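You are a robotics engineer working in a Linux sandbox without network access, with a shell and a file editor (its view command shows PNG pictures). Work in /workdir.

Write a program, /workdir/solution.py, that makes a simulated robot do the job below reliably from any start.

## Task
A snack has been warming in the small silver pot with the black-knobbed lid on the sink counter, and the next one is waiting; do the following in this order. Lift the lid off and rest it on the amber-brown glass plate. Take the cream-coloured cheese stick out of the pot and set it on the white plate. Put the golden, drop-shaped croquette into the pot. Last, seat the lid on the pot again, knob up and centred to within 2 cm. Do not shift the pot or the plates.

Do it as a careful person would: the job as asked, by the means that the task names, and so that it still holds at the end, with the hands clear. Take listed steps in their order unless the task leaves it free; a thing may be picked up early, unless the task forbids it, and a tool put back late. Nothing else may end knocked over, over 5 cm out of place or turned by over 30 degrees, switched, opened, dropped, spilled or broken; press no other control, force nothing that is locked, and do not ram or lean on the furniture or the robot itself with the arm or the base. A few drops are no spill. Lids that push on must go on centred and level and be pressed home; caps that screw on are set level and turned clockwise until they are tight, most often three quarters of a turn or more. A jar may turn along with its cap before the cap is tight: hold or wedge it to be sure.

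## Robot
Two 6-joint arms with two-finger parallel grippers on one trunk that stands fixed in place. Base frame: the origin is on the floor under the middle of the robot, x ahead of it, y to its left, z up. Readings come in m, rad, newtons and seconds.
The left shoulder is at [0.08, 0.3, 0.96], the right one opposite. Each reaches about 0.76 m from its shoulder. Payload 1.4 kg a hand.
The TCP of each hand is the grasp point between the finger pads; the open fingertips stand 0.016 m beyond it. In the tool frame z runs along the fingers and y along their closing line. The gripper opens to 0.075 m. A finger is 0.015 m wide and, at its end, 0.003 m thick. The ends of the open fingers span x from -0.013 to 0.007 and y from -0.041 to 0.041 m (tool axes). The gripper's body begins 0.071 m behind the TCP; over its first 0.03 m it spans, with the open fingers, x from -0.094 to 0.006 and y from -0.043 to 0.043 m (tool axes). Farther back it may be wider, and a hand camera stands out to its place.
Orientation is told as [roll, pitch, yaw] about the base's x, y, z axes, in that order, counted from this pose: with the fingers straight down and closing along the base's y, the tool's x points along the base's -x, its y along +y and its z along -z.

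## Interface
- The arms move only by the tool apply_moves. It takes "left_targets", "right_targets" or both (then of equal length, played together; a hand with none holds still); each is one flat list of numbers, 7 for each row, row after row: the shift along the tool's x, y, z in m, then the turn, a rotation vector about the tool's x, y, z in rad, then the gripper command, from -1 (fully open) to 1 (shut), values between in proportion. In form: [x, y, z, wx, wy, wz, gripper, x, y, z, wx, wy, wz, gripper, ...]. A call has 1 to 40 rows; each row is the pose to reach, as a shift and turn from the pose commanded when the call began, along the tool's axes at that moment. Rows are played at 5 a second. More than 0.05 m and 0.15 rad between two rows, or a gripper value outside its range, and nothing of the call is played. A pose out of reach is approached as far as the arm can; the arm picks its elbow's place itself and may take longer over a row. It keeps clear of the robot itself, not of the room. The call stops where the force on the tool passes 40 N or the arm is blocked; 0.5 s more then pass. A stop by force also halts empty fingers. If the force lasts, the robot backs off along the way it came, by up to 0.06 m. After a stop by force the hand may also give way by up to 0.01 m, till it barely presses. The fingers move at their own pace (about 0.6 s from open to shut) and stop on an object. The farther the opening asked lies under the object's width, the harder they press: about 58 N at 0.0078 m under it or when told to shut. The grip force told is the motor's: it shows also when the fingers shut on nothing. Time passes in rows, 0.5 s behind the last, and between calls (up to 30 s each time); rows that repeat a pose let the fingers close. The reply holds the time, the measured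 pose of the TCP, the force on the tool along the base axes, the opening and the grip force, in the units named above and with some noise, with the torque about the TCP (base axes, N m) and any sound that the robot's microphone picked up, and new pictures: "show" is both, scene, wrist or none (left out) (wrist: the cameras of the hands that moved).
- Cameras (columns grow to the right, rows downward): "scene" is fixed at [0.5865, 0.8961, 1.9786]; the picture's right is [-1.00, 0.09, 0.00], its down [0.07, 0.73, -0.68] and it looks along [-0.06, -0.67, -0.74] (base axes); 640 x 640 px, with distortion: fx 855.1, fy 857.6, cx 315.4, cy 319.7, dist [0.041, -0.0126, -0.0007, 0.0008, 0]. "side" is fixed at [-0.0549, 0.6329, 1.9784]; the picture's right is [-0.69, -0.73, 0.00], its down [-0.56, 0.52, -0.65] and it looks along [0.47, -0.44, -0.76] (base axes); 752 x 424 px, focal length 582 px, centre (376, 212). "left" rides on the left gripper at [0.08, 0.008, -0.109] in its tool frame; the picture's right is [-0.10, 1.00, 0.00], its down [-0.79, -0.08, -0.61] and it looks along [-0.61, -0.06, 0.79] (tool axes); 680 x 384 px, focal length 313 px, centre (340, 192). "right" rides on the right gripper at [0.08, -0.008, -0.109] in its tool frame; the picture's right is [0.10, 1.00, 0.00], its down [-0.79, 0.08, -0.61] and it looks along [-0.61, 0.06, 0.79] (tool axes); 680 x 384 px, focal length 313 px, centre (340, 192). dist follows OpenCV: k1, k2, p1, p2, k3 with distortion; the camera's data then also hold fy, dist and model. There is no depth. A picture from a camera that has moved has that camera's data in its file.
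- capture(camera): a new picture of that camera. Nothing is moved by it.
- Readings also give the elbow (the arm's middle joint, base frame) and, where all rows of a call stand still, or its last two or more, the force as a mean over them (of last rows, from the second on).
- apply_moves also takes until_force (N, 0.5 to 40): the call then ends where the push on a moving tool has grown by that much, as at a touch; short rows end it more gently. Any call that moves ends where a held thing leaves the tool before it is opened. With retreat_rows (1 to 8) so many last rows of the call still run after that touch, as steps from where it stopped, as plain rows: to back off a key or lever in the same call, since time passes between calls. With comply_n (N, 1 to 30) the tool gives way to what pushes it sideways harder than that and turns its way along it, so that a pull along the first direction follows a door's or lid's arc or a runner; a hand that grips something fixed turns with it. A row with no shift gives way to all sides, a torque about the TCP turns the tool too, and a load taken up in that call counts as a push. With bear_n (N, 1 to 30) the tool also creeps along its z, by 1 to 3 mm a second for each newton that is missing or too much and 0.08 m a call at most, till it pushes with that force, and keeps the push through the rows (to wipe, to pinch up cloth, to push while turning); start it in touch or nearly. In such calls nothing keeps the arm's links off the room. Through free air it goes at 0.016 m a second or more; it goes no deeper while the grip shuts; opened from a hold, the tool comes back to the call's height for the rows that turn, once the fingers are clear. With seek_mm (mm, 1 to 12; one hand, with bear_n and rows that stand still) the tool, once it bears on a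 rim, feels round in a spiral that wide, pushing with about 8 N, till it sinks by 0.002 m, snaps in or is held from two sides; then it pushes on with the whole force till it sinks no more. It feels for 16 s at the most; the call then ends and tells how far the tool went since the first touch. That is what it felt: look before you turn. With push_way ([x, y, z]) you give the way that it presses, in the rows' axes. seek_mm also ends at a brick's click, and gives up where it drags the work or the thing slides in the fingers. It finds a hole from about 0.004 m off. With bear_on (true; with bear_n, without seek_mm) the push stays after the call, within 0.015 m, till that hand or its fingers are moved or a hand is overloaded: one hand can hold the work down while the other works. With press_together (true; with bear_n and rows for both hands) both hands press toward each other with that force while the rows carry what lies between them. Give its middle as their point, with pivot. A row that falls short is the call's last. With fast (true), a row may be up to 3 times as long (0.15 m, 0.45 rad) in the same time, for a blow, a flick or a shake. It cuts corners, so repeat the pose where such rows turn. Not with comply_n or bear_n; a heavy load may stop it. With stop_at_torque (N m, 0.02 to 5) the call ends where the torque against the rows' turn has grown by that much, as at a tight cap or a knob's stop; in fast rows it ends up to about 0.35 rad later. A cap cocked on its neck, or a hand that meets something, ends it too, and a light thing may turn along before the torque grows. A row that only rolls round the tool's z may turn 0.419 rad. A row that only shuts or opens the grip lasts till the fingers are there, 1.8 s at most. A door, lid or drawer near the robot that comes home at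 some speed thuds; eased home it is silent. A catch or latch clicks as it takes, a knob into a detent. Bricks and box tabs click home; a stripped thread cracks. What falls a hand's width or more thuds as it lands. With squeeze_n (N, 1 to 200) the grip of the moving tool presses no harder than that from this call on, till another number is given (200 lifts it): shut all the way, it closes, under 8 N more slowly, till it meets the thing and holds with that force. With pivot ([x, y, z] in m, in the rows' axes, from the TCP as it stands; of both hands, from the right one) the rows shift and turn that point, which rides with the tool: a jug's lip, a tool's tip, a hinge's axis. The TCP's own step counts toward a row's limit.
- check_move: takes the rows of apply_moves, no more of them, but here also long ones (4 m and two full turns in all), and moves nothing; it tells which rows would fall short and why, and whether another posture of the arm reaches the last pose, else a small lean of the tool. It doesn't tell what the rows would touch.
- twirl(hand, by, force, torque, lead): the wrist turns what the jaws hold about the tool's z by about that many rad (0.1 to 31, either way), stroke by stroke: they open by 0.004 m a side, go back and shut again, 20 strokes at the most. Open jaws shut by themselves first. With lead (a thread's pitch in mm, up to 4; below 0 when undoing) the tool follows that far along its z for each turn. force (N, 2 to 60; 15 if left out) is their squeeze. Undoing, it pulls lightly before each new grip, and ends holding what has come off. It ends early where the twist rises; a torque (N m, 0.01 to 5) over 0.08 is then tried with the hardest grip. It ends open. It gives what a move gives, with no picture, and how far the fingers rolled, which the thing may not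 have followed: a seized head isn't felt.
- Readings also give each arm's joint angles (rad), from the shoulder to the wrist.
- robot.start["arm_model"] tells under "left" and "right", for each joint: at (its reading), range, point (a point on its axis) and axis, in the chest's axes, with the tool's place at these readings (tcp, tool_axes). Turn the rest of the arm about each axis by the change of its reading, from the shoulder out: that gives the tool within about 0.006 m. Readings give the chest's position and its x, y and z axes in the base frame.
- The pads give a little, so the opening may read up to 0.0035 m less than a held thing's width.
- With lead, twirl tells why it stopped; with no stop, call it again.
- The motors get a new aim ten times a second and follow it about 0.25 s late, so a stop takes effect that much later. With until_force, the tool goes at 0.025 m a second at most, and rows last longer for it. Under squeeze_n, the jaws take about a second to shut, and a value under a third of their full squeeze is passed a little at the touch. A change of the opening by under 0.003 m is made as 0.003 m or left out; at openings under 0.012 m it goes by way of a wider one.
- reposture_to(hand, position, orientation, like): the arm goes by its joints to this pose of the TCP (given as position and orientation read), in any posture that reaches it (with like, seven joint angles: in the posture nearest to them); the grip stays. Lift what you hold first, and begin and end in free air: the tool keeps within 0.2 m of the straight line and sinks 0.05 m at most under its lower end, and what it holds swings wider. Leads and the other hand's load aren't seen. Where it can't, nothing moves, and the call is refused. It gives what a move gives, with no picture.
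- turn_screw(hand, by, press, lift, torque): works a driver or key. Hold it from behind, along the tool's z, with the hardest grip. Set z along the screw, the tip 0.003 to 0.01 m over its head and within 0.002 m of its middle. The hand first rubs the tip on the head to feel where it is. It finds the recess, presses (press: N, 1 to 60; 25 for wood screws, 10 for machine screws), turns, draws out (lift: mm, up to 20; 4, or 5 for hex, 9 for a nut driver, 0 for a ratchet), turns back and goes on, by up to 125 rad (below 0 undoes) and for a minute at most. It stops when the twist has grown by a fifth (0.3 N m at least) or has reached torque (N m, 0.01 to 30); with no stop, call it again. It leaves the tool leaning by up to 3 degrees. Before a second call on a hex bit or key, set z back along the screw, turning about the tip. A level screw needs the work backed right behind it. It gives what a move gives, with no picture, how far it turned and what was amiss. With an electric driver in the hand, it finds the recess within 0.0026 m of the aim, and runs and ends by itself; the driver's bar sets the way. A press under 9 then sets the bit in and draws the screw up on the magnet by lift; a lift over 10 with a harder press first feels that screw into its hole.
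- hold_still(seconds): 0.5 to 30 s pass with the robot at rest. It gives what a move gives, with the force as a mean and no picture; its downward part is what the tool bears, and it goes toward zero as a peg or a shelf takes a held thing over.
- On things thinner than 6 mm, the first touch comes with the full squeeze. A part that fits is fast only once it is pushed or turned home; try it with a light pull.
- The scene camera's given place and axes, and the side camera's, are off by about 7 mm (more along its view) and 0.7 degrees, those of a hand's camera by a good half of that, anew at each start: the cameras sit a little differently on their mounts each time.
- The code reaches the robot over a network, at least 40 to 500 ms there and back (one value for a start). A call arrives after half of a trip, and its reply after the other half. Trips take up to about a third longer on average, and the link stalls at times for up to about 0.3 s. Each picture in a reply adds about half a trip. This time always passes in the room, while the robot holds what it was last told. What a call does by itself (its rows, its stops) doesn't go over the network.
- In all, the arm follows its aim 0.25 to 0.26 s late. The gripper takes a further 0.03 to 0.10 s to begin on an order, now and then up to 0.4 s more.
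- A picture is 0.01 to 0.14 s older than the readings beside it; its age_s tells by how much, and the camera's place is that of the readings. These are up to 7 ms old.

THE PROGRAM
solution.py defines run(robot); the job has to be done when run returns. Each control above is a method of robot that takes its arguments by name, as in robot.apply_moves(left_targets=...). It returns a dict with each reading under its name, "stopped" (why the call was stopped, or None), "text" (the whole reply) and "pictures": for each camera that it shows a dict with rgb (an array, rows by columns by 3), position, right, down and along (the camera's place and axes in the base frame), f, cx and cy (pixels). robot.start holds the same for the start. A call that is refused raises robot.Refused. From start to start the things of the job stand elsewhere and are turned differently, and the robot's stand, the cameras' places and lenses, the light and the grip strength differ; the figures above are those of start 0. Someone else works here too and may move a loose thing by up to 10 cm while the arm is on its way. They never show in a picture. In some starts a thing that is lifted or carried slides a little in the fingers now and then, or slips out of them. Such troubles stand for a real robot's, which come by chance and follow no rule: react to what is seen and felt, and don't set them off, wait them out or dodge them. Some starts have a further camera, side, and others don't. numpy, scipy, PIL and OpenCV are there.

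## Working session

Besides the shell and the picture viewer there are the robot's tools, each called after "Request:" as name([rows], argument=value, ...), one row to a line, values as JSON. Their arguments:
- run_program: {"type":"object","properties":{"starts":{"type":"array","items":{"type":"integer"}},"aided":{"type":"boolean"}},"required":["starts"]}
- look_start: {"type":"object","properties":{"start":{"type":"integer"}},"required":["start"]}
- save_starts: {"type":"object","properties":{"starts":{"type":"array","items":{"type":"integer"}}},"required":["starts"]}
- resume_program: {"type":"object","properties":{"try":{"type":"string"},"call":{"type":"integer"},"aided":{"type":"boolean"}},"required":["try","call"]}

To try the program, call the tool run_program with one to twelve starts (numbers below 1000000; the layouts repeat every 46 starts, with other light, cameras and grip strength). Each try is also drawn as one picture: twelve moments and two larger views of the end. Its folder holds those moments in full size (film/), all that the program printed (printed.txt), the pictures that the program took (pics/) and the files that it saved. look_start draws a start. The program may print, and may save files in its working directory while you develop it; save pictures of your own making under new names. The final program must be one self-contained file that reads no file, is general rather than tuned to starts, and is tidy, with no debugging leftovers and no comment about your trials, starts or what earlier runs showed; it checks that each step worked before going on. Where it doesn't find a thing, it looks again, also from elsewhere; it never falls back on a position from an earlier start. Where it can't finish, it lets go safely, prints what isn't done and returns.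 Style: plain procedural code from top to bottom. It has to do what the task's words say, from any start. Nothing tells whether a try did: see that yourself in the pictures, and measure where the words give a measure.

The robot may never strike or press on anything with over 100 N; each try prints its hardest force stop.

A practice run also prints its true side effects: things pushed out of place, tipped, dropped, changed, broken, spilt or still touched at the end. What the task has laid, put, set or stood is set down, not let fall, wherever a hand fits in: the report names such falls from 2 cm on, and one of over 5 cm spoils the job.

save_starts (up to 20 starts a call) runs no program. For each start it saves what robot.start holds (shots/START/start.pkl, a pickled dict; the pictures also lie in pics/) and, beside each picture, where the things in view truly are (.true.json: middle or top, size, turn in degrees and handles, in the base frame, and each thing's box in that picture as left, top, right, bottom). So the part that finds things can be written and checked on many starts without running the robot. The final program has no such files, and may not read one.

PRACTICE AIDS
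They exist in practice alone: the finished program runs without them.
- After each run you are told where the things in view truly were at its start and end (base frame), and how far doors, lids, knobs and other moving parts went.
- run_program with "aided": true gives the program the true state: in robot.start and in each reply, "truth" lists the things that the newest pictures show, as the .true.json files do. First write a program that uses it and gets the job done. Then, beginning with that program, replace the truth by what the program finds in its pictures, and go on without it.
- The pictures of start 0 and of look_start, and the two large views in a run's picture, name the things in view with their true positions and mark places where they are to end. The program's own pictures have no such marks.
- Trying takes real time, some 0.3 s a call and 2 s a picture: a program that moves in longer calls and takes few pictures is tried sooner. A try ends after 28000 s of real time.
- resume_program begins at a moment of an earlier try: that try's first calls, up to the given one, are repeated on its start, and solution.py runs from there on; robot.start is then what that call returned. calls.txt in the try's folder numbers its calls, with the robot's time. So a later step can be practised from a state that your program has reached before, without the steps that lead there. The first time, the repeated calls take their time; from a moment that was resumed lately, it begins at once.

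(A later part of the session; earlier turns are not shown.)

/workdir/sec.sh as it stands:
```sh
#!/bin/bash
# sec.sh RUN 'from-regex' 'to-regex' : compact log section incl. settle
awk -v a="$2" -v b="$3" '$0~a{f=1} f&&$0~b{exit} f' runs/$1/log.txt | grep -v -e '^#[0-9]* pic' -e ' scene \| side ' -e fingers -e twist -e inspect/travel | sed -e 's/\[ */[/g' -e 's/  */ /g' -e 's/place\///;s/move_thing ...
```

Request:
run_program(starts=[47,48,32,96,54,56,58,51,60,77,79,19], aided=true)

```text
start 47: the program ran to its end; ended at 228 s after 150 calls; force stops 0; side effects: none; picture: runs/019_start47/film.png
truly, at the start (base frame, m): small pot lid middle [0.582, -0.037, 1.022], turned -89.0 degrees; side plate middle [0.542, -0.275, 0.932], turned 177.0 degrees; curd cheese stick middle [0.581, -0.013, 0.961], turned -89.0 degrees; side plate middle [0.695, 0.309, 0.934], turned -57.0 degrees; chicken croquette middle [0.489, 0.148, 0.948], turned 137.0 degrees; small pot middle [0.581, -0.033, 0.958], turned 1.0 degrees; steel beaker middle [0.624, -0.208, 0.604], turned -89.0 degrees
truly, at the end (base frame, m): small pot lid middle [0.581, -0.035, 1.013], turned -90.0 degrees; side plate middle [0.542, -0.275, 0.932], turned 177.0 degrees; curd cheese stick middle [0.669, 0.307, 0.964], turned -89.0 degrees; side plate middle [0.695, 0.309, 0.934], turned -57.0 degrees; chicken croquette middle [0.609, -0.019, 0.952], turned 118.0 degrees; small pot middle [0.582, -0.034, 0.958], turned 1.0 degrees
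Setback: test drop.
Done.

start 48: the program ran to its end; ended at 295 s after 164 calls; force stops 0; side effects: none; picture: runs/019_start48/film.png
truly, at the start (base frame, m): small pot lid middle [0.57, -0.045, 1.022], turned -92.0 degrees; side plate middle [0.532, -0.326, 0.932], turned -111.0 degrees; curd cheese stick middle [0.571, -0.022, 0.961], turned -92.0 degrees; side plate middle [0.677, 0.221, 0.934], turned -32.0 degrees; chicken croquette middle [0.481, 0.116, 0.948], turned 43.0 degrees; small pot middle [0.57, -0.042, 0.958], turned -2.0 degrees; steel beaker middle [0.604, -0.218, 0.604], turned -92.0 degrees
truly, at the end (base frame, m): small pot lid middle [0.572, -0.041, 1.013], turned -76.0 degrees; side plate middle [0.532, -0.326, 0.932], turned -111.0 degrees; curd cheese stick middle [0.672, 0.223, 0.964], turned -98.0 degrees; side plate middle [0.677, 0.221, 0.934], turned -32.0 degrees; chicken croquette middle [0.584, -0.034, 0.952], turned 26.0 degrees; small pot middle [0.573, -0.04, 0.958], turned 0.0 degrees
Setback: test drop.
Done.

start 32: the program ran to its end; ended at 244 s after 126 calls; force stops 0; side effects: none; picture: runs/019_start32/film.png
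truly, at the start (base frame, m): small pot lid middle [0.55, -0.017, 1.022], turned -86.0 degrees; side plate middle [0.548, -0.255, 0.932], turned 82.0 degrees; curd cheese stick middle [0.549, 0.006, 0.961], turned -86.0 degrees; side plate middle [0.671, 0.197, 0.934], turned 20.0 degrees; chicken croquette middle [0.462, 0.106, 0.948], turned 162.0 degrees; small pot middle [0.55, -0.014, 0.958], turned 4.0 degrees; steel beaker middle [0.602, -0.186, 0.604], turned -86.0 degrees
truly, at the end (base frame, m): small pot lid middle [0.55, -0.016, 1.013], turned -73.0 degrees; side plate middle [0.548, -0.255, 0.932], turned 82.0 degrees; curd cheese stick middle [0.667, 0.201, 0.964], turned -100.0 degrees; side plate middle [0.671, 0.197, 0.934], turned 20.0 degrees; chicken croquette middle [0.592, -0.027, 0.951], turned 156.0 degrees; small pot middle [0.551, -0.015, 0.958], turned 4.0 degrees
Setback: test drop.
Done.

start 96: the program ran to its end; ended at 384 s after 190 calls; force stops 0; side effects: cheese stick was dropped, not set down; curd cheese stick was let fall 10 cm into its place; picture: runs/019_start96/film.png
truly, at the start (base frame, m): small pot lid middle [0.554, -0.012, 1.022], turned -86.0 degrees; side plate middle [0.542, -0.273, 0.932], turned 122.0 degrees; curd cheese stick middle [0.552, 0.011, 0.961], turned -86.0 degrees; side plate middle [0.653, 0.26, 0.934], turned 100.0 degrees; chicken croquette middle [0.443, 0.172, 0.948], turned 117.0 degrees; small pot middle [0.553, -0.009, 0.958], turned 4.0 degrees; steel beaker middle [0.606, -0.181, 0.604], turned -86.0 degrees
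truly, at the end (base frame, m): small pot lid middle [0.54, -0.274, 0.955], turned -100.0 degrees; side plate middle [0.542, -0.273, 0.932], turned 122.0 degrees; curd cheese stick middle [0.551, -0.031, 0.94], turned 86.0 degrees; side plate middle [0.653, 0.26, 0.934], turned 100.0 degrees; chicken croquette middle [0.443, 0.172, 0.948], turned 117.0 degrees; small pot middle [0.553, -0.008, 0.958], turned 4.0 degrees
Setback: test drop.
Setback: the cheese stick is not where it was expected.
Setback: no way to take the cheese stick to the white plate.
Setback: no way to take the cheese stick to the white plate.
Setback: no way to take the cheese stick to the white plate.
Setback: no way to take the cheese stick to the white plate.
Setback: no way to take the cheese stick to the white plate.
Setback: no way to take the cheese stick to the white plate.
Not done: the cheese stick to the white plate.
Not done: the croquette to the pot.
Not done: the lid to the pot.

start 54: the program ran to its end; ended at 243 s after 158 calls; force stops 0; side effects: none; picture: runs/019_start54/film.png
truly, at the start (base frame, m): small pot lid middle [0.543, -0.04, 1.022], turned -89.0 degrees; side plate middle [0.511, -0.23, 0.932], turned -10.0 degrees; curd cheese stick middle [0.542, -0.016, 0.961], turned -89.0 degrees; side plate middle [0.641, 0.171, 0.934], turned 11.0 degrees; chicken croquette middle [0.485, 0.078, 0.948], turned 8.0 degrees; small pot middle [0.543, -0.037, 0.958], turned 1.0 degrees; steel beaker middle [0.586, -0.211, 0.604], turned -89.0 degrees; enamel pot middle [0.586, -0.216, 0.56], turned -84.0 degrees
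truly, at the end (base frame, m): small pot lid middle [0.541, -0.038, 1.013], turned -88.0 degrees; side plate middle [0.511, -0.23, 0.932], turned -10.0 degrees; curd cheese stick middle [0.64, 0.172, 0.964], turned -103.0 degrees; side plate middle [0.641, 0.171, 0.934], turned 11.0 degrees; chicken croquette middle [0.557, -0.029, 0.952], turned 5.0 degrees; small pot middle [0.544, -0.037, 0.958], turned 2.0 degrees
Setback: test drop.
Done.

start 56: the program ran to its end; ended at 307 s after 188 calls; force stops 0; side effects: none; picture: runs/019_start56/film.png
truly, at the start (base frame, m): small pot lid middle [0.498, -0.119, 1.022], turned -87.0 degrees; side plate middle [0.466, -0.338, 0.932], turned -88.0 degrees; side plate middle [0.619, 0.225, 0.934], turned 153.0 degrees; chicken croquette middle [0.405, 0.215, 0.948], turned -134.0 degrees; small pot middle [0.497, -0.115, 0.958], turned 3.0 degrees
truly, at the end (base frame, m): small pot lid middle [0.498, -0.114, 1.013], turned -76.0 degrees; side plate middle [0.466, -0.338, 0.932], turned -88.0 degrees; curd cheese stick middle [0.616, 0.226, 0.964], turned -28.0 degrees; side plate middle [0.619, 0.225, 0.934], turned 153.0 degrees; chicken croquette middle [0.526, -0.144, 0.94], turned 64.0 degrees; small pot middle [0.498, -0.114, 0.958], turned 2.0 degrees
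Setback: test drop.
The lid has to be taken once more to get to its place.
Done.

start 58: the program ran to its end; ended at 301 s after 162 calls; force stops 0; side effects: none; picture: runs/019_start58/film.png
truly, at the start (base frame, m): small pot lid middle [0.578, -0.067, 1.022], turned -88.0 degrees; side plate middle [0.562, -0.368, 0.932], turned -76.0 degrees; curd cheese stick middle [0.577, -0.044, 0.961], turned -88.0 degrees; side plate middle [0.612, 0.304, 0.934], turned -10.0 degrees; chicken croquette middle [0.491, 0.085, 0.948], turned -171.0 degrees; small pot middle [0.578, -0.064, 0.958], turned 2.0 degrees; steel beaker middle [0.625, -0.237, 0.604], turned -88.0 degrees
truly, at the end (base frame, m): small pot lid middle [0.578, -0.065, 1.013], turned -81.0 degrees; side plate middle [0.562, -0.368, 0.932], turned -76.0 degrees; curd cheese stick middle [0.608, 0.299, 0.964], turned -88.0 degrees; side plate middle [0.612, 0.304, 0.934], turned -10.0 degrees; chicken croquette middle [0.608, -0.05, 0.952], turned -180.0 degrees; small pot middle [0.58, -0.064, 0.958], turned 3.0 degrees
Setback: test drop.
Done.

start 51: the program ran to its end; ended at 261 s after 132 calls; force stops 0; side effects: none; picture: runs/019_start51/film.png
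truly, at the start (base frame, m): small pot lid middle [0.634, -0.004, 1.022], turned -94.0 degrees; side plate middle [0.604, -0.198, 0.932], turned -107.0 degrees; curd cheese stick middle [0.636, 0.02, 0.961], turned -94.0 degrees; side plate middle [0.755, 0.264, 0.934], turned -54.0 degrees; chicken croquette middle [0.569, 0.176, 0.948], turned -35.0 degrees; small pot middle [0.634, 0.0, 0.958], turned -4.0 degrees; steel beaker middle [0.662, -0.178, 0.604], turned -94.0 degrees; drinking glass middle [0.821, -0.337, 0.97], turned -94.0 degrees; enamel pot middle [0.662, -0.183, 0.56], turned -89.0 degrees; drinking glass middle [0.829, -0.222, 0.97], turned -94.0 degrees; glass tray middle [0.845, -0.281, 0.93], turned -94.0 degrees
truly, at the end (base frame, m): small pot lid middle [0.628, 0.009, 1.013], turned -90.0 degrees; side plate middle [0.604, -0.198, 0.932], turned -107.0 degrees; curd cheese stick middle [0.735, 0.266, 0.964], turned -94.0 degrees; side plate middle [0.755, 0.264, 0.934], turned -54.0 degrees; chicken croquette middle [0.62, 0.013, 0.94], turned -157.0 degrees; small pot middle [0.63, 0.01, 0.958], turned -4.0 degrees
Done.

start 60: the program ran to its end; ended at 531 s after 196 calls; force stops 0; side effects: none; picture: runs/019_start60/film.png
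truly, at the start (base frame, m): small pot lid middle [0.602, -0.238, 1.022], turned -90.0 degrees; side plate middle [0.587, -0.559, 0.932], turned -76.0 degrees; side plate middle [0.773, -0.001, 0.934], turned -126.0 degrees; chicken croquette middle [0.518, -0.092, 0.948], turned -99.0 degrees; small pot middle [0.602, -0.235, 0.958], turned 0.0 degrees; steel beaker middle [0.642, -0.41, 0.604], turned -90.0 degrees; flat lid middle [0.711, -0.189, 0.652], turned -90.0 degrees; enamel pot middle [0.642, -0.415, 0.56], turned -85.0 degrees; drinking glass middle [0.812, -0.441, 0.97], turned -90.0 degrees
truly, at the end (base frame, m): small pot lid middle [0.585, -0.558, 0.955], turned -116.0 degrees; side plate middle [0.587, -0.559, 0.932], turned -75.0 degrees; curd cheese stick middle [0.745, 0.017, 0.967], turned -54.0 degrees; side plate middle [0.773, -0.001, 0.934], turned -126.0 degrees; chicken croquette middle [0.518, -0.092, 0.948], turned -99.0 degrees; small pot middle [0.602, -0.235, 0.958], turned 0.0 degrees
The cheese stick has to be taken once more to get to its place.
The cheese stick has to be taken once more to get to its place.
Setback: no way to take the cheese stick to the white plate.
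Setback: the fingers did not close on the cheese stick.
Setback: the fingers did not close on the cheese stick.
Setback: the fingers did not close on the cheese stick.
Setback: the fingers did not close on the cheese stick.
Setback: the fingers did not close on the cheese stick.
Not done: the cheese stick to the white plate.
Not done: the croquette to the pot.
Not done: the lid to the pot.

start 77: the program ran to its end; ended at 312 s after 160 calls; force stops 0; side effects: none; picture: runs/019_start77/film.png
truly, at the start (base frame, m): small pot lid middle [0.692, -0.106, 1.022], turned -88.0 degrees; side plate middle [0.662, -0.285, 0.932], turned 178.0 degrees; curd cheese stick middle [0.691, -0.082, 0.961], turned -88.0 degrees; side plate middle [0.819, 0.213, 0.934], turned -37.0 degrees; chicken croquette middle [0.605, 0.009, 0.948], turned -35.0 degrees; small pot middle [0.691, -0.103, 0.958], turned 2.0 degrees
truly, at the end (base frame, m): small pot lid middle [0.69, -0.105, 1.013], turned -81.0 degrees; side plate middle [0.662, -0.285, 0.932], turned 178.0 degrees; curd cheese stick middle [0.805, 0.21, 0.943], turned -73.0 degrees; side plate middle [0.816, 0.212, 0.934], turned -38.0 degrees; chicken croquette middle [0.707, -0.099, 0.952], turned -36.0 degrees; small pot middle [0.691, -0.105, 0.958], turned 3.0 degrees
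The cheese stick has to be taken once more to get to its place.
Done.

start 79: the program ran to its end; ended at 529 s after 299 calls; force stops 0; side effects: none; picture: runs/019_start79/film.png
truly, at the start (base frame, m): small pot lid middle [0.646, -0.095, 1.022], turned -85.0 degrees; side plate middle [0.635, -0.346, 0.932], turned -67.0 degrees; curd cheese stick middle [0.643, -0.071, 0.961], turned -85.0 degrees; side plate middle [0.668, 0.266, 0.934], turned 94.0 degrees; chicken croquette middle [0.54, 0.211, 0.948], turned -161.0 degrees; small pot middle [0.645, -0.091, 0.958], turned 5.0 degrees; steel beaker middle [0.701, -0.262, 0.604], turned -85.0 degrees
truly, at the end (base frame, m): small pot lid middle [0.644, -0.095, 1.013], turned -73.0 degrees; side plate middle [0.635, -0.347, 0.932], turned -66.0 degrees; curd cheese stick middle [0.662, 0.264, 0.964], turned -94.0 degrees; side plate middle [0.667, 0.264, 0.934], turned 95.0 degrees; chicken croquette middle [0.671, -0.083, 0.952], turned 175.0 degrees; small pot middle [0.645, -0.094, 0.958], turned 6.0 degrees
Setback: stopped in row 5 (left hand): the held thing left the tool; the commanded pose is now the measured one.
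The cheese stick has to be taken once more to get to its place.
Setback: stopped in row 3 (left hand): the held thing left the tool; the commanded pose is now the measured one.
Setback: a pose was out of the left hand's reach.
The croquette has to be taken once more to get to its place.
Setback: stopped in row 10 (right hand): the held thing left the tool; the commanded pose is now the measured one.
Setback: stopped in row 8 (right hand): the held thing left the tool; the commanded pose is now the measured one.
Done.

start 19: the program ran to its end; ended at 226 s after 130 calls; force stops 0; side effects: none; picture: runs/019_start19/film.png
truly, at the start (base frame, m): small pot lid middle [0.581, -0.082, 1.022], turned -97.0 degrees; side plate middle [0.503, -0.292, 0.932], turned 83.0 degrees; curd cheese stick middle [0.584, -0.058, 0.961], turned -97.0 degrees; side plate middle [0.745, 0.215, 0.934], turned -148.0 degrees; chicken croquette middle [0.532, 0.172, 0.948], turned 54.0 degrees; small pot middle [0.582, -0.078, 0.958], turned -7.0 degrees; steel beaker middle [0.601, -0.257, 0.604], turned -97.0 degrees; enamel pot middle [0.601, -0.262, 0.56], turned -92.0 degrees
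truly, at the end (base frame, m): small pot lid middle [0.583, -0.079, 1.013], turned -84.0 degrees; side plate middle [0.503, -0.292, 0.932], turned 83.0 degrees; curd cheese stick middle [0.721, 0.219, 0.964], turned -98.0 degrees; side plate middle [0.745, 0.215, 0.934], turned -148.0 degrees; chicken croquette middle [0.592, -0.075, 0.952], turned 32.0 degrees; small pot middle [0.585, -0.079, 0.958], turned -6.0 degrees
Done.
```

```bash
cd /workdir && ./sec.sh 019_start60 'plan cheese stick' 'did not close' | grep -v -e 'r0.14' -e 'r0.04' -e 'pick/settle' -e 'pot 0' -e 'left white' | sed -e 's/ lead [^]]*]//' | cut -c1-125 | head -90
```

```text
 plan cheese stick -> white plate NONE ((7, 14),)
 plan cheese stick -> counter right cost 1.0 pitch 44 grip 0.018 handles 0
 find31 pic16 right stick 0.66/0.76 [0.6001 -0.21 0.9613] axis [0. -0. 1.] yaw 1 r0.05 err [-1.9 4. 0.3]
 plan cheese stick -> counter right cost 2.6 pitch 40 grip 0.018 handles 0
#41 t=72 r pick/approach/travel 6 at [0.5634 -0.2171 1.0284] pitch 40 miss [-0.5 -1.1 6.7] gap 0.05 0.0
 find33 pic17 right stick 0.82/0.64 [0.6013 -0.2091 0.9612] axis [-0. -0. 1.] yaw 1 r0.03 err [-0.7 4.9 0.2]
#43 t=76 r pick/shift_straight 8 at [0.5929 -0.2122 0.9862] pitch 40 miss [-3.8 -2.3 1.1] gap 0.05 0.0
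 TRUE stick [0.601, -0.214, 0.962] tilt 1 yaw -87.0 
#45 t=81 r pick/set_opening 10 at [0.5971 -0.2097 0.9843] pitch 40 miss [0.4 0.2 1.1] gap 0.0289 3.1
 TRUE stick [0.598, -0.214, 0.986] tilt 1 yaw -87.0 
#46 t=82 r pick/shift_straight 5 at [0.5945 -0.211 1.0086] pitch 40 miss [-2.6 -1.3 -1.7] gap 0.0289 2.9
 TRUE stick [0.59, -0.066, 0.981] tilt 1 yaw -67.0 
#47 t=87 r travel 18 at [0.5846 -0.0644 1.0049] pitch 39 miss [-1.7 -2.4 -0.7] gap 0.0289 3.1
 find34 pic18 right other 0.71/0.70 [0.5872 -0.062 0.9824] axis [0. 0. 1.] r0.01
 TRUE stick [0.59, -0.066, 0.977] tilt 1 yaw -67.0 
#49 t=88 r travel 2 at [0.5851 -0.0645 1.0017] pitch 39 miss [-2.1 -2.2 -3.4] gap 0.0289 2.8
 TRUE stick [0.592, -0.065, 0.961] tilt 2 yaw -67.0 
#50 t=90 r lower/shift_straight 4 at [0.5869 -0.0636 0.9848] pitch 39 miss [-0.3 -1.3 -4.3] gap 0.0289 2.8
 TRUE stick [0.593, -0.065, 0.961] tilt 1 yaw -67.0 
#51 t=91 r lower/settle 3 at [0.5875 -0.0628 0.9844] pitch 39 miss [0.3 -0.5 3.3] gap 0.0289 2.5
 TRUE stick [0.594, -0.065, 0.961] tilt 1 yaw -67.0 
#52 t=92 r lower/settle 3 at [0.588 -0.0623 0.9843] pitch 40 miss [0.8 0. 3.2] gap 0.0289 2.6
#53 t=93 r lower/settle 3 at [0.5879 -0.0624 0.9839] pitch 40 miss [0.7 -0.1 2.8] gap 0.0289 2.3
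 TRUE stick [0.594, -0.064, 0.961] tilt 0 yaw -67.0 
#54 t=94 r lower/settle 3 at [0.5888 -0.0631 0.9835] pitch 40 miss [1.6 -0.8 2.4] gap 0.0289 2.7
#55 t=96 r lower/settle 3 at [0.5882 -0.0621 0.9836] pitch 40 miss [1. 0.2 2.5] gap 0.0289 2.7
 TRUE stick [0.594, -0.064, 0.961] tilt 1 yaw -67.0 
#56 t=97 r lower/settle 3 at [0.5876 -0.0622 0.9836] pitch 40 miss [0.4 0.1 2.5] gap 0.0289 2.7
 TRUE stick [0.594, -0.064, 0.96] tilt 0 yaw -67.0 
#57 t=99 r let_go/set_opening 5 at [0.5867 -0.0619 0.9833] pitch 40 miss [-0.5 0.4 2.2] gap 0.0751 0.1
#58 t=102 r let_go/withdraw/shift_straight 11 at [0.5585 -0.0768 1.0378] pitch 39 miss [1.6 1.2 -11. ] gap 0.0751 0.0
 find36 pic19 right stick 0.83/1.00 [0.5915 -0.06 0.961 ] axis [-0. -0.01 1. ] yaw 23 r0.05 err [-2.5 4. 1. ]
SAY The cheese stick has to be taken once more to get to its place.
 plan cheese stick -> white plate left cost 1.9 pitch 64 grip 0.018 handles 0
#61 t=108 r take_turn/park/travel 13 at [0.2632 -0.3003 1.1024] pitch 32 miss [3.2 -0.3 2.4] gap 0.0751 0.0
 find44 pic24 right white 0.56/0.40 [0.7691 -0.0014 0.9419] axis [-0.02 0. 1. ] r0.05 err [-3.7 -0.4 -2.6]
 find46 pic25 left stick 0.77/1.00 [0.5935 -0.0625 0.9622] axis [0.01 0. 1. ] yaw 25 r0.05 err [-0.5 1.5 2.2]
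 plan cheese stick -> white plate left cost 3.5 pitch 68 grip 0.024 handles 0
#71 t=122 l pick/approach/travel 9 at [0.5533 -0.0302 1.0121] pitch 68 miss [-0.4 -1.5 5.9] gap 0.0561 0.1
 find47 pic26 left stick 0.90/0.83 [0.596 -0.0623 0.9607] axis [0.01 0.01 1. ] yaw 26 r0.03 err [2. 1.7 0.7]
#73 t=125 l pick/shift_straight 8 at [0.5915 -0.0568 0.9936] pitch 69 miss [0. 1.4 5.7] gap 0.0561 0.0
 TRUE stick [0.595, -0.061, 0.961] tilt 0 yaw -65.0 
#76 t=131 l pick/set_opening 10 at [0.5925 -0.0591 0.9884] pitch 69 miss [1. -0.9 2.5] gap 0.0367 2.7
 TRUE stick [0.593, -0.06, 0.97] tilt 1 yaw -65.0 
#77 t=133 l pick/shift_straight 6 at [0.5907 -0.0577 0.999 ] pitch 67 miss [-1.9 1.5 -15.5] gap 0.0367 2.5
 TRUE stick [0.727, 0.013, 0.998] tilt 9 yaw -49.0 
#78 t=136 l travel 12 at [0.7211 0.0177 1.0252] pitch 77 miss [-5.5 -1.2 -0.8] gap 0.0367 3.0
 TRUE stick [0.727, 0.013, 0.999] tilt 9 yaw -49.0 
 find51 pic29 right white 0.93/0.36 [0.7686 -0.0007 0.945 ] axis [-0.02 -0. 1. ] r0.13 err [-4.3 0.4 0.5]
 find52 pic30 left other 0.79/0.77 [0.7292 0.0142 0.998 ] axis [-0.16 0.08 0.98] r0.01
 TRUE stick [0.728, 0.014, 0.994] tilt 9 yaw -49.0 
#83 t=139 l travel 2 at [0.7226 0.019 1.0203] pitch 77 miss [-4.3 -0.6 -5. ] gap 0.0367 2.9
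 TRUE stick [0.728, 0.015, 0.978] tilt 7 yaw -48.0 
#84 t=140 l lower/shift_straight 4 at [0.7231 0.0193 1.0046] pitch 75 miss [-3.8 -0.2 -3.8] gap 0.0367 2.7
 TRUE stick [0.733, 0.014, 0.975] tilt 8 yaw -48.0 
#85 t=142 l lower/settle 3 at [0.7278 0.0188 1.0012] pitch 76 miss [0.9 -0.9 0.8] gap 0.0367 2.9
 TRUE stick [0.745, 0.017, 0.967] tilt 12 yaw -54.0 
#86 t=143 l let_go/set_opening 5 at [0.728 0.0186 1.005 ] pitch 76 miss [1.1 -1.1 4.6] gap 0.0748 0.1
#87 t=146 l let_go/withdraw/shift_straight 11 at [0.6772 0.04 1.0365] pitch 75 miss [1.4 -0.7 -10.2] gap 0.0748 0.0
 find55 pic31 left stick 0.30/1.00 [0.7384 0.02 0.9683] axis [-0.13 0.07 0.99] yaw -30 r0.05 err [-6.6 3. 1.3]
 find59 pic32 left stick 0.50/1.00 [0.5543 0.0959 0.9594] axis [-0.01 1. -0.01] yaw 7 r0.05 err [-190.7 78.9 -7.6]
 find63 pic33 left stick 0.54/1.00 [0.5502 0.1013 0.9614] axis [-0.01 1. -0.01] yaw 11 r0.05 err [-194.8 84.3 -5.6]
SAY The cheese stick has to be taken once more to get to its place.
 plan cheese stick -> white plate NONE ((7, 14),)
 plan cheese stick -> white plate right cost 8.8 pitch 76 grip -0.018 handles 0
#94 t=189 l take_turn/park/travel 12 at [0.2626 0.2999 1.1011] pitch 32 miss [2.6 -0.1 1.1] gap 0.0748 0.0
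 find67 pic34 right white 0.83/1.00 [0.7667 0.0021 0.946 ] axis [-0.01 -0.01 1. ] r0.05 err [-6.1 3.2 1.5]
 find69 pic35 right white 0.80/1.00 [0.7678 0.0005 0.9456] axis [-0.01 -0.01 1. ] r0.05 err [-5.1 1.5 1.1]
 find75 pic39 right stick 0.46/1.00 [0.5521 0.0644 0.9565] axis [0. 1. -0.] yaw -1 r0.05 err [-192.9 47.4 -10.5]
 plan cheese stick -> white plate right cost 7.8 pitch 68 grip -0.018 handles 0
#104 t=215 r pick/approach/travel 19 at [0.5335 -0.0032 0.98 ] pitch 68 miss [-3.5 0.4 3.1] gap 0.0571 0.0
 find78 pic40 right stick 0.43/1.00 [0.5378 0.0705 0.951 ] axis [0.01 1. 0.01] yaw -41 r0.03 err [-207.2 53.5 -16. ]
 find80 pic41 right stick 0.49/1.00 [0.5403 -0.0048 0.9621] axis [0.01 1. 0. ] yaw -1 r0.05 err [-204.7 -21.8 -4.9]
 find84 pic42 right stick 0.57/1.00 [0.7573 0.0165 0.9631] axis [-0.01 0.03 1. ] yaw 15 r0.05 err [12.3 -0.5 -3.9]
 plan cheese stick -> white plate NONE ()
SAY Setback: no way to take the cheese stick to the white plate.
#110 t=232 r recover/let_go/set_opening 5 at [0.5359 -0.0651 1.0765] pitch 43 miss [-1.7 2.2 -6.4] gap 0.0751 0.1
#111 t=235 r let_go/withdraw/shift_straight 10 at [0.5058 -0.0799 1.1373] pitch 46 miss [2.2 0.4 -3.5] gap 0.0751 0.1
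#112 t=238 r take_turn/park/travel 14 at [0.2624 -0.299 1.1025] pitch 32 miss [2.4 1. 2.5] gap 0.0751 0.0
 find86 pic43 left stick 0.27/1.00 [0.7531 0.0154 0.963 ] axis [-0.01 0.04 1. ] yaw 20 r0.05 err [8.1 -1.6 -4. ]
 find89 pic44 left stick 0.50/1.00 [0.62 0.0819 0.9382] axis [-0.01 1. -0.01] yaw -9 r0.05 err [-125. 64.9 -28.8]
 plan cheese stick -> white plate NONE ((7, 14),)
 plan cheese stick -> counter left cost 14.5 pitch 52 grip 0.000 handles 0
 find92 pic45 left stick 0.50/1.00 [0.6226 0.0782 0.9364] axis [-0.01 1. -0.01] yaw -9 r0.05 err [-122.4 61.2 -30.6]
 plan cheese stick -> counter left cost 16.0 pitch 52 grip 0.000 handles 0
#119 t=273 l pick/approach/travel 14 at [0.6009 0.1173 0.9735] pitch 52 miss [-2. -1. 3.4] gap 0.0564 0.0
 find95 pic46 left stick 0.31/0.96 [0.6532 0.0822 0.9413] axis [-0.01 1. -0.01] yaw 4 r0.03 err [-91.8 65.2 -25.7]
 find96 pic47 left stick 0.53/1.00 [0.6209 0.0839 0.9371] axis [-0.01 1. -0.01] yaw -9 r0.05 err [-124.1 66.9 -29.9]
 plan cheese stick -> counter left cost 15.4 pitch 52 grip 0.000 handles 0
#123 t=288 l pick/approach/travel 15 at [0.6042 0.1259 0.9747] pitch 52 miss [-0.9 0.1 3.8] gap 0.0537 0.0
```

```bash
cd /workdir && grep -B5 -A2 '!!' runs/019_start79/log.txt | grep -v -e '^#[0-9]* pic' -e SAY | sed -e 's/\[ */[/g' -e 's/  */ /g' -e 's/ lead [^]]*]//' -e 's/move_thing.//' -e 's/ F \[[^]]*]//' | cut -c1-130;  grep 'plan ' runs/019_start79/log.txt | cut -c10-80; echo; ./sec.sh 019_start51 'plan croq' 'plan lid' | grep -v -e 'r0.14' -e 'r0.05' -e 'pick/' | sed -e 's/ lead [^]]*]//' | cut -c1-125 | tail -32
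```

```text
#53 t=90 l pick/shift_straight 8 at [0.6402 -0.0703 1.0034] pitch 65 miss [-1.1 -1.3 7.4] gap 0.0611 0.1
#54 t=91 l pick/settle 3 at [0.6417 -0.0702 0.9954] pitch 65 miss [0.4 -1.2 1.4] gap 0.0611 0.1
 TRUE stick [0.644, -0.07, 0.961] tilt 1 yaw -85.0 
#55 t=95 l pick/set_opening 10 at [0.6411 -0.0693 0.9948] pitch 64 miss [-0.1 -0.3 0.8] gap 0.0403 3.3
 TRUE stick [0.646, -0.062, 0.961] tilt 0 yaw -96.0 
 !! stopped in row 5 (left hand): the held thing left the tool; the commanded pose is now the measured one ['stopped in row 5 (lef
#56 t=98 l pick/shift_straight 5 at [0.6396 -0.0704 1.0239] pitch 65 miss [0. 0. 0.] gap 0.0134 0.1
--
 TRUE stick [0.664, 0.266, 0.965] tilt 0 yaw -114.0 
#122 t=213 l place/lower/settle 3 at [0.6603 0.2671 0.9858] pitch 50 miss [-0.3 -0.5 -3. ] gap 0.0352 2.8
 TRUE stick [0.663, 0.267, 0.965] tilt 0 yaw -112.0 
#123 t=215 l place/lower/settle 3 at [0.6589 0.2681 0.9859] pitch 49 miss [-1.7 0.5 -2.9] gap 0.0349 1.5
 TRUE stick [0.662, 0.268, 0.965] tilt 1 yaw -93.0 
 !! stopped in row 3 (left hand): the held thing left the tool; the commanded pose is now the measured one ['stopped in row 3 (lef
#124 t=216 l place/lower/settle 3 at [0.6634 0.2678 1.0007] pitch 51 miss [0. 0. 0.] gap 0.0282 3.0
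--
 TRUE stick [0.569, -0.004, 0.96] tilt 13 yaw -120.0 
#128 t=226 l recover/lower/settle 3 at [0.5733 -0.0115 0.9934] pitch 51 miss [5.7 -1.5 12.3] gap 0.0282 2.8
 TRUE stick [0.567, -0.002, 0.96] tilt 10 yaw -121.0 
#129 t=227 l recover/lower/settle 3 at [0.5694 -0.0096 0.9931] pitch 51 miss [1.8 0.4 12. ] gap 0.0282 2.7
 TRUE stick [0.562, 0.001, 0.957] tilt 0 yaw -121.0 
 !! None ["left hand out of reach, approached as far as the arm can: row 1 (row 1: the arm can't take that pose from this posture;
#130 t=229 l recover/let_go/set_opening 5 at [0.5706 -0.0088 0.9944] pitch 52 miss [0. 0. 0.] gap 0.0749 0.0
--
 TRUE lid [0.64, -0.354, 0.955] tilt 5 yaw -97.0 [[0.639, -0.353, 0.972]]
#232 t=413 r pick/set_opening 10 at [0.6299 -0.3535 0.9866] pitch 53 miss [2.5 0.3 4.8] gap 0.0323 38.1
 TRUE lid [0.642, -0.354, 0.985] tilt 5 yaw -97.0 [[0.642, -0.353, 1.003]]
#233 t=415 r pick/shift_straight 6 at [0.6326 -0.3534 1.0175] pitch 53 miss [2.7 0.1 4.9] gap 0.0323 37.8
 TRUE lid [0.635, -0.345, 0.955] tilt 1 yaw -98.0 [[0.635, -0.345, 0.972]]
 !! stopped in row 10 (right hand): the held thing left the tool; the commanded pose is now the measured one ['stopped in row 10 (
#234 t=418 r place/travel 21 at [0.6395 -0.2558 1.0824] pitch 53 miss [0. 0. 0.] gap 0.0 39.7
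--
 TRUE lid [0.634, -0.349, 0.955] tilt 1 yaw -98.0 [[0.634, -0.349, 0.972]]
#255 t=456 r pick/set_opening 10 at [0.6246 -0.3494 0.9831] pitch 48 miss [0.8 -0.5 2.1] gap 0.0323 39.9
 TRUE lid [0.632, -0.349, 0.975] tilt 3 yaw -98.0 [[0.631, -0.349, 0.992]]
#256 t=458 r pick/shift_straight 5 at [0.6219 -0.349 1.0034] pitch 47 miss [-2.6 0.3 -5.7] gap 0.0323 39.9
 TRUE lid [0.634, -0.345, 0.955] tilt 1 yaw -98.0 [[0.634, -0.346, 0.972]]
 !! stopped in row 8 (right hand): the held thing left the tool; the commanded pose is now the measured one ['stopped in row 8 (ri
#257 t=461 r place/travel 21 at [0.6263 -0.2759 1.0638] pitch 49 miss [0. 0. 0.] gap 0.0 39.3
lid -> amber plate right cost 2.9 pitch 60 grip 0.036 handles 4 0.1s
lid -> amber plate right cost 2.4 pitch 52 grip 0.036 handles 4 0.0s
cheese stick -> white plate left cost 7.1 pitch 64 grip 0.024 handles 4
cheese stick -> white plate left cost 14.9 pitch 64 grip 0.031 handles 
cheese stick -> white plate NONE ((7, 14),) 0.3s
cheese stick -> counter right cost 4.8 pitch 52 grip 0.018 handles 4 0.
cheese stick -> counter right cost 8.9 pitch 64 grip 0.018 handles 4 0.
cheese stick -> counter right cost 6.4 pitch 56 grip 0.018 handles 4 0.
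cheese stick -> white plate left cost 1.8 pitch 48 grip 0.018 handles 4
cheese stick -> white plate left cost 1.2 pitch 48 grip 0.018 handles 4
cheese stick -> white plate left cost 1.5 pitch 48 grip 0.018 handles 4
cheese stick -> white plate left cost 1.3 pitch 44 grip 0.018 handles 4
croquette -> pot NONE ((7, 14),) 10.1s
croquette -> counter left cost 1.6 pitch 36 grip 0.001 handles 4 0.2s
croquette -> counter left cost 1.6 pitch 36 grip 0.001 handles 4 0.2s
croquette -> pot right cost 1.9 pitch 52 grip 0.001 handles 4 6.6s
croquette -> pot right cost 1.9 pitch 48 grip 0.001 handles 4 4.4s
lid -> pot right cost 2.3 pitch 56 grip 0.036 handles 4 0.1s
lid -> pot right cost 2.3 pitch 52 grip 0.036 handles 4 0.1s
lid -> pot right cost 1.9 pitch 52 grip 0.036 handles 4 0.1s
lid -> pot right cost 1.9 pitch 48 grip 0.036 handles 4 0.0s
lid -> pot right cost 1.8 pitch 48 grip 0.036 handles 4 0.1s
lid -> pot right cost 1.8 pitch 48 grip 0.036 handles 4 0.0s

 plan croquette -> pot NONE ((7, 14),)
 plan croquette -> pot left cost 3.1 pitch 32 grip 0.004 handles 176
 plan croquette -> pot left cost 3.1 pitch 28 grip 0.004 handles 176
 find58 pic34 left croquette 0.77/1.00 [0.5746 0.1825 0.9391] axis [0.01 -0. 1. ] r0.03 err [5.7 6.5 1.1]
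 TRUE croquette [0.569, 0.177, 0.948] tilt 0 yaw -35.0 
 TRUE croquette [0.569, 0.177, 0.974] tilt 0 yaw -35.0 
 TRUE croquette [0.662, 0.001, 1.041] tilt 38 yaw -54.0 
#87 t=183 l travel 18 at [0.662 0.0034 1.0372] pitch 67 miss [-1.1 2.7 -0.1] gap 0.0424 3.7
 find61 pic37 right pot 0.67/0.53 [0.6347 0.0059 0.92 ] axis [0.04 0.02 1. ] r0.13 err [2.3 6.7 -0.5]
 find62 pic38 left other 0.36/0.76 [0.6693 -0.0007 1.0319] axis [-0.53 0.27 0.8 ] r0.01
 find63 pic38 left pot 0.33/0.32 [0.6404 0.0095 0.919 ] axis [0.02 0.03 1. ] r0.01 err [7.1 10.5 -1.5]
 TRUE croquette [0.662, 0.001, 1.035] tilt 37 yaw -53.0 
#92 t=187 l travel 2 at [0.6622 0.0031 1.0313] pitch 66 miss [-1.1 2. 3.5] gap 0.0424 3.3
 TRUE croquette [0.662, -0.001, 0.973] tilt 31 yaw -52.0 
#93 t=190 l lower/shift_straight 9 at [0.662 0.003 0.9705] pitch 60 miss [-1.2 1.9 4.8] gap 0.0424 3.2
 TRUE croquette [0.666, -0.004, 0.971] tilt 33 yaw -53.0 
#94 t=191 l lower/settle 3 at [0.667 -0.0003 0.968 ] pitch 62 miss [3.9 -1.5 10.3] gap 0.0424 3.9
 TRUE croquette [0.66, -0.005, 0.963] tilt 32 yaw -53.0 
 TRUE pot [0.634, 0.003, 0.958] tilt 0 yaw -3.0 
#95 t=193 l lower/settle 3 at [0.6627 0.0001 0.9584] pitch 61 miss [-0.5 -1.1 0.7] gap 0.0424 3.6
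 TRUE croquette [0.623, 0.012, 0.94] tilt 119 yaw -157.0 
 TRUE pot [0.633, 0.009, 0.958] tilt 0 yaw -5.0 
#96 t=194 l let_go/set_opening 5 at [0.6616 -0.0002 0.9587] pitch 61 miss [-1.6 -1.4 1. ] gap 0.0593 0.1
 TRUE croquette [0.62, 0.014, 0.94] tilt 119 yaw -158.0 
 TRUE pot [0.63, 0.01, 0.958] tilt 0 yaw -5.0 
#97 t=197 l let_go/withdraw/shift_straight 11 at [0.6392 0.0097 1.0142] pitch 59 miss [0.7 -1.8 -14. ] gap 0.0593 0.0
 gold share 0.012
```

```bash
cd /workdir && ls && ls src && wc -l src/*.py && cat build.sh
```

```text
build.sh
calib.pkl
calib.py
calib2.py
calib3.py
calib4.py
calib_fits.pkl
d6.pkl
det1.pkl
det1.py
ed.py
exp1.py
exp2.py
exp_lib.py
fingerfit.py
fingers.pkl
fric.py
hshape.py
kin.py
lg.sh
lib.py
mkdrop.py
mont.py
pics
pics.py
refind.py
runs
sec.sh
sfm.pkl
sfm.py
sfmshow.py
shape.py
shots
show_truth.py
showlog.py
solution.py
src
src_old
start0
summ.py
t_col.py
t_finds.py
t_fing.py
t_fixed.py
t_geo.py
t_held.py
t_inpot.py
t_plan.py
t_rub.py
view
vis.py
vproto.py
x_servo.py
z.py
zoom.py
10_geometry.py
20_shapes.py
30_vision.py
40_arms.py
50_planning.py
60_looking.py
70_task.py
dev.py
devdrop.py
   71 src/10_geometry.py
   99 src/20_shapes.py
  254 src/30_vision.py
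  133 src/40_arms.py
  280 src/50_planning.py
  228 src/60_looking.py
  265 src/70_task.py
   77 src/dev.py
   99 src/devdrop.py
 1506 total
#!/bin/bash
cd /workdir; cat src/[0-9]*.py "$@" > solution.py; python -c "import ast;ast.parse(open('solution.py').read())" && wc -l solution.py
```

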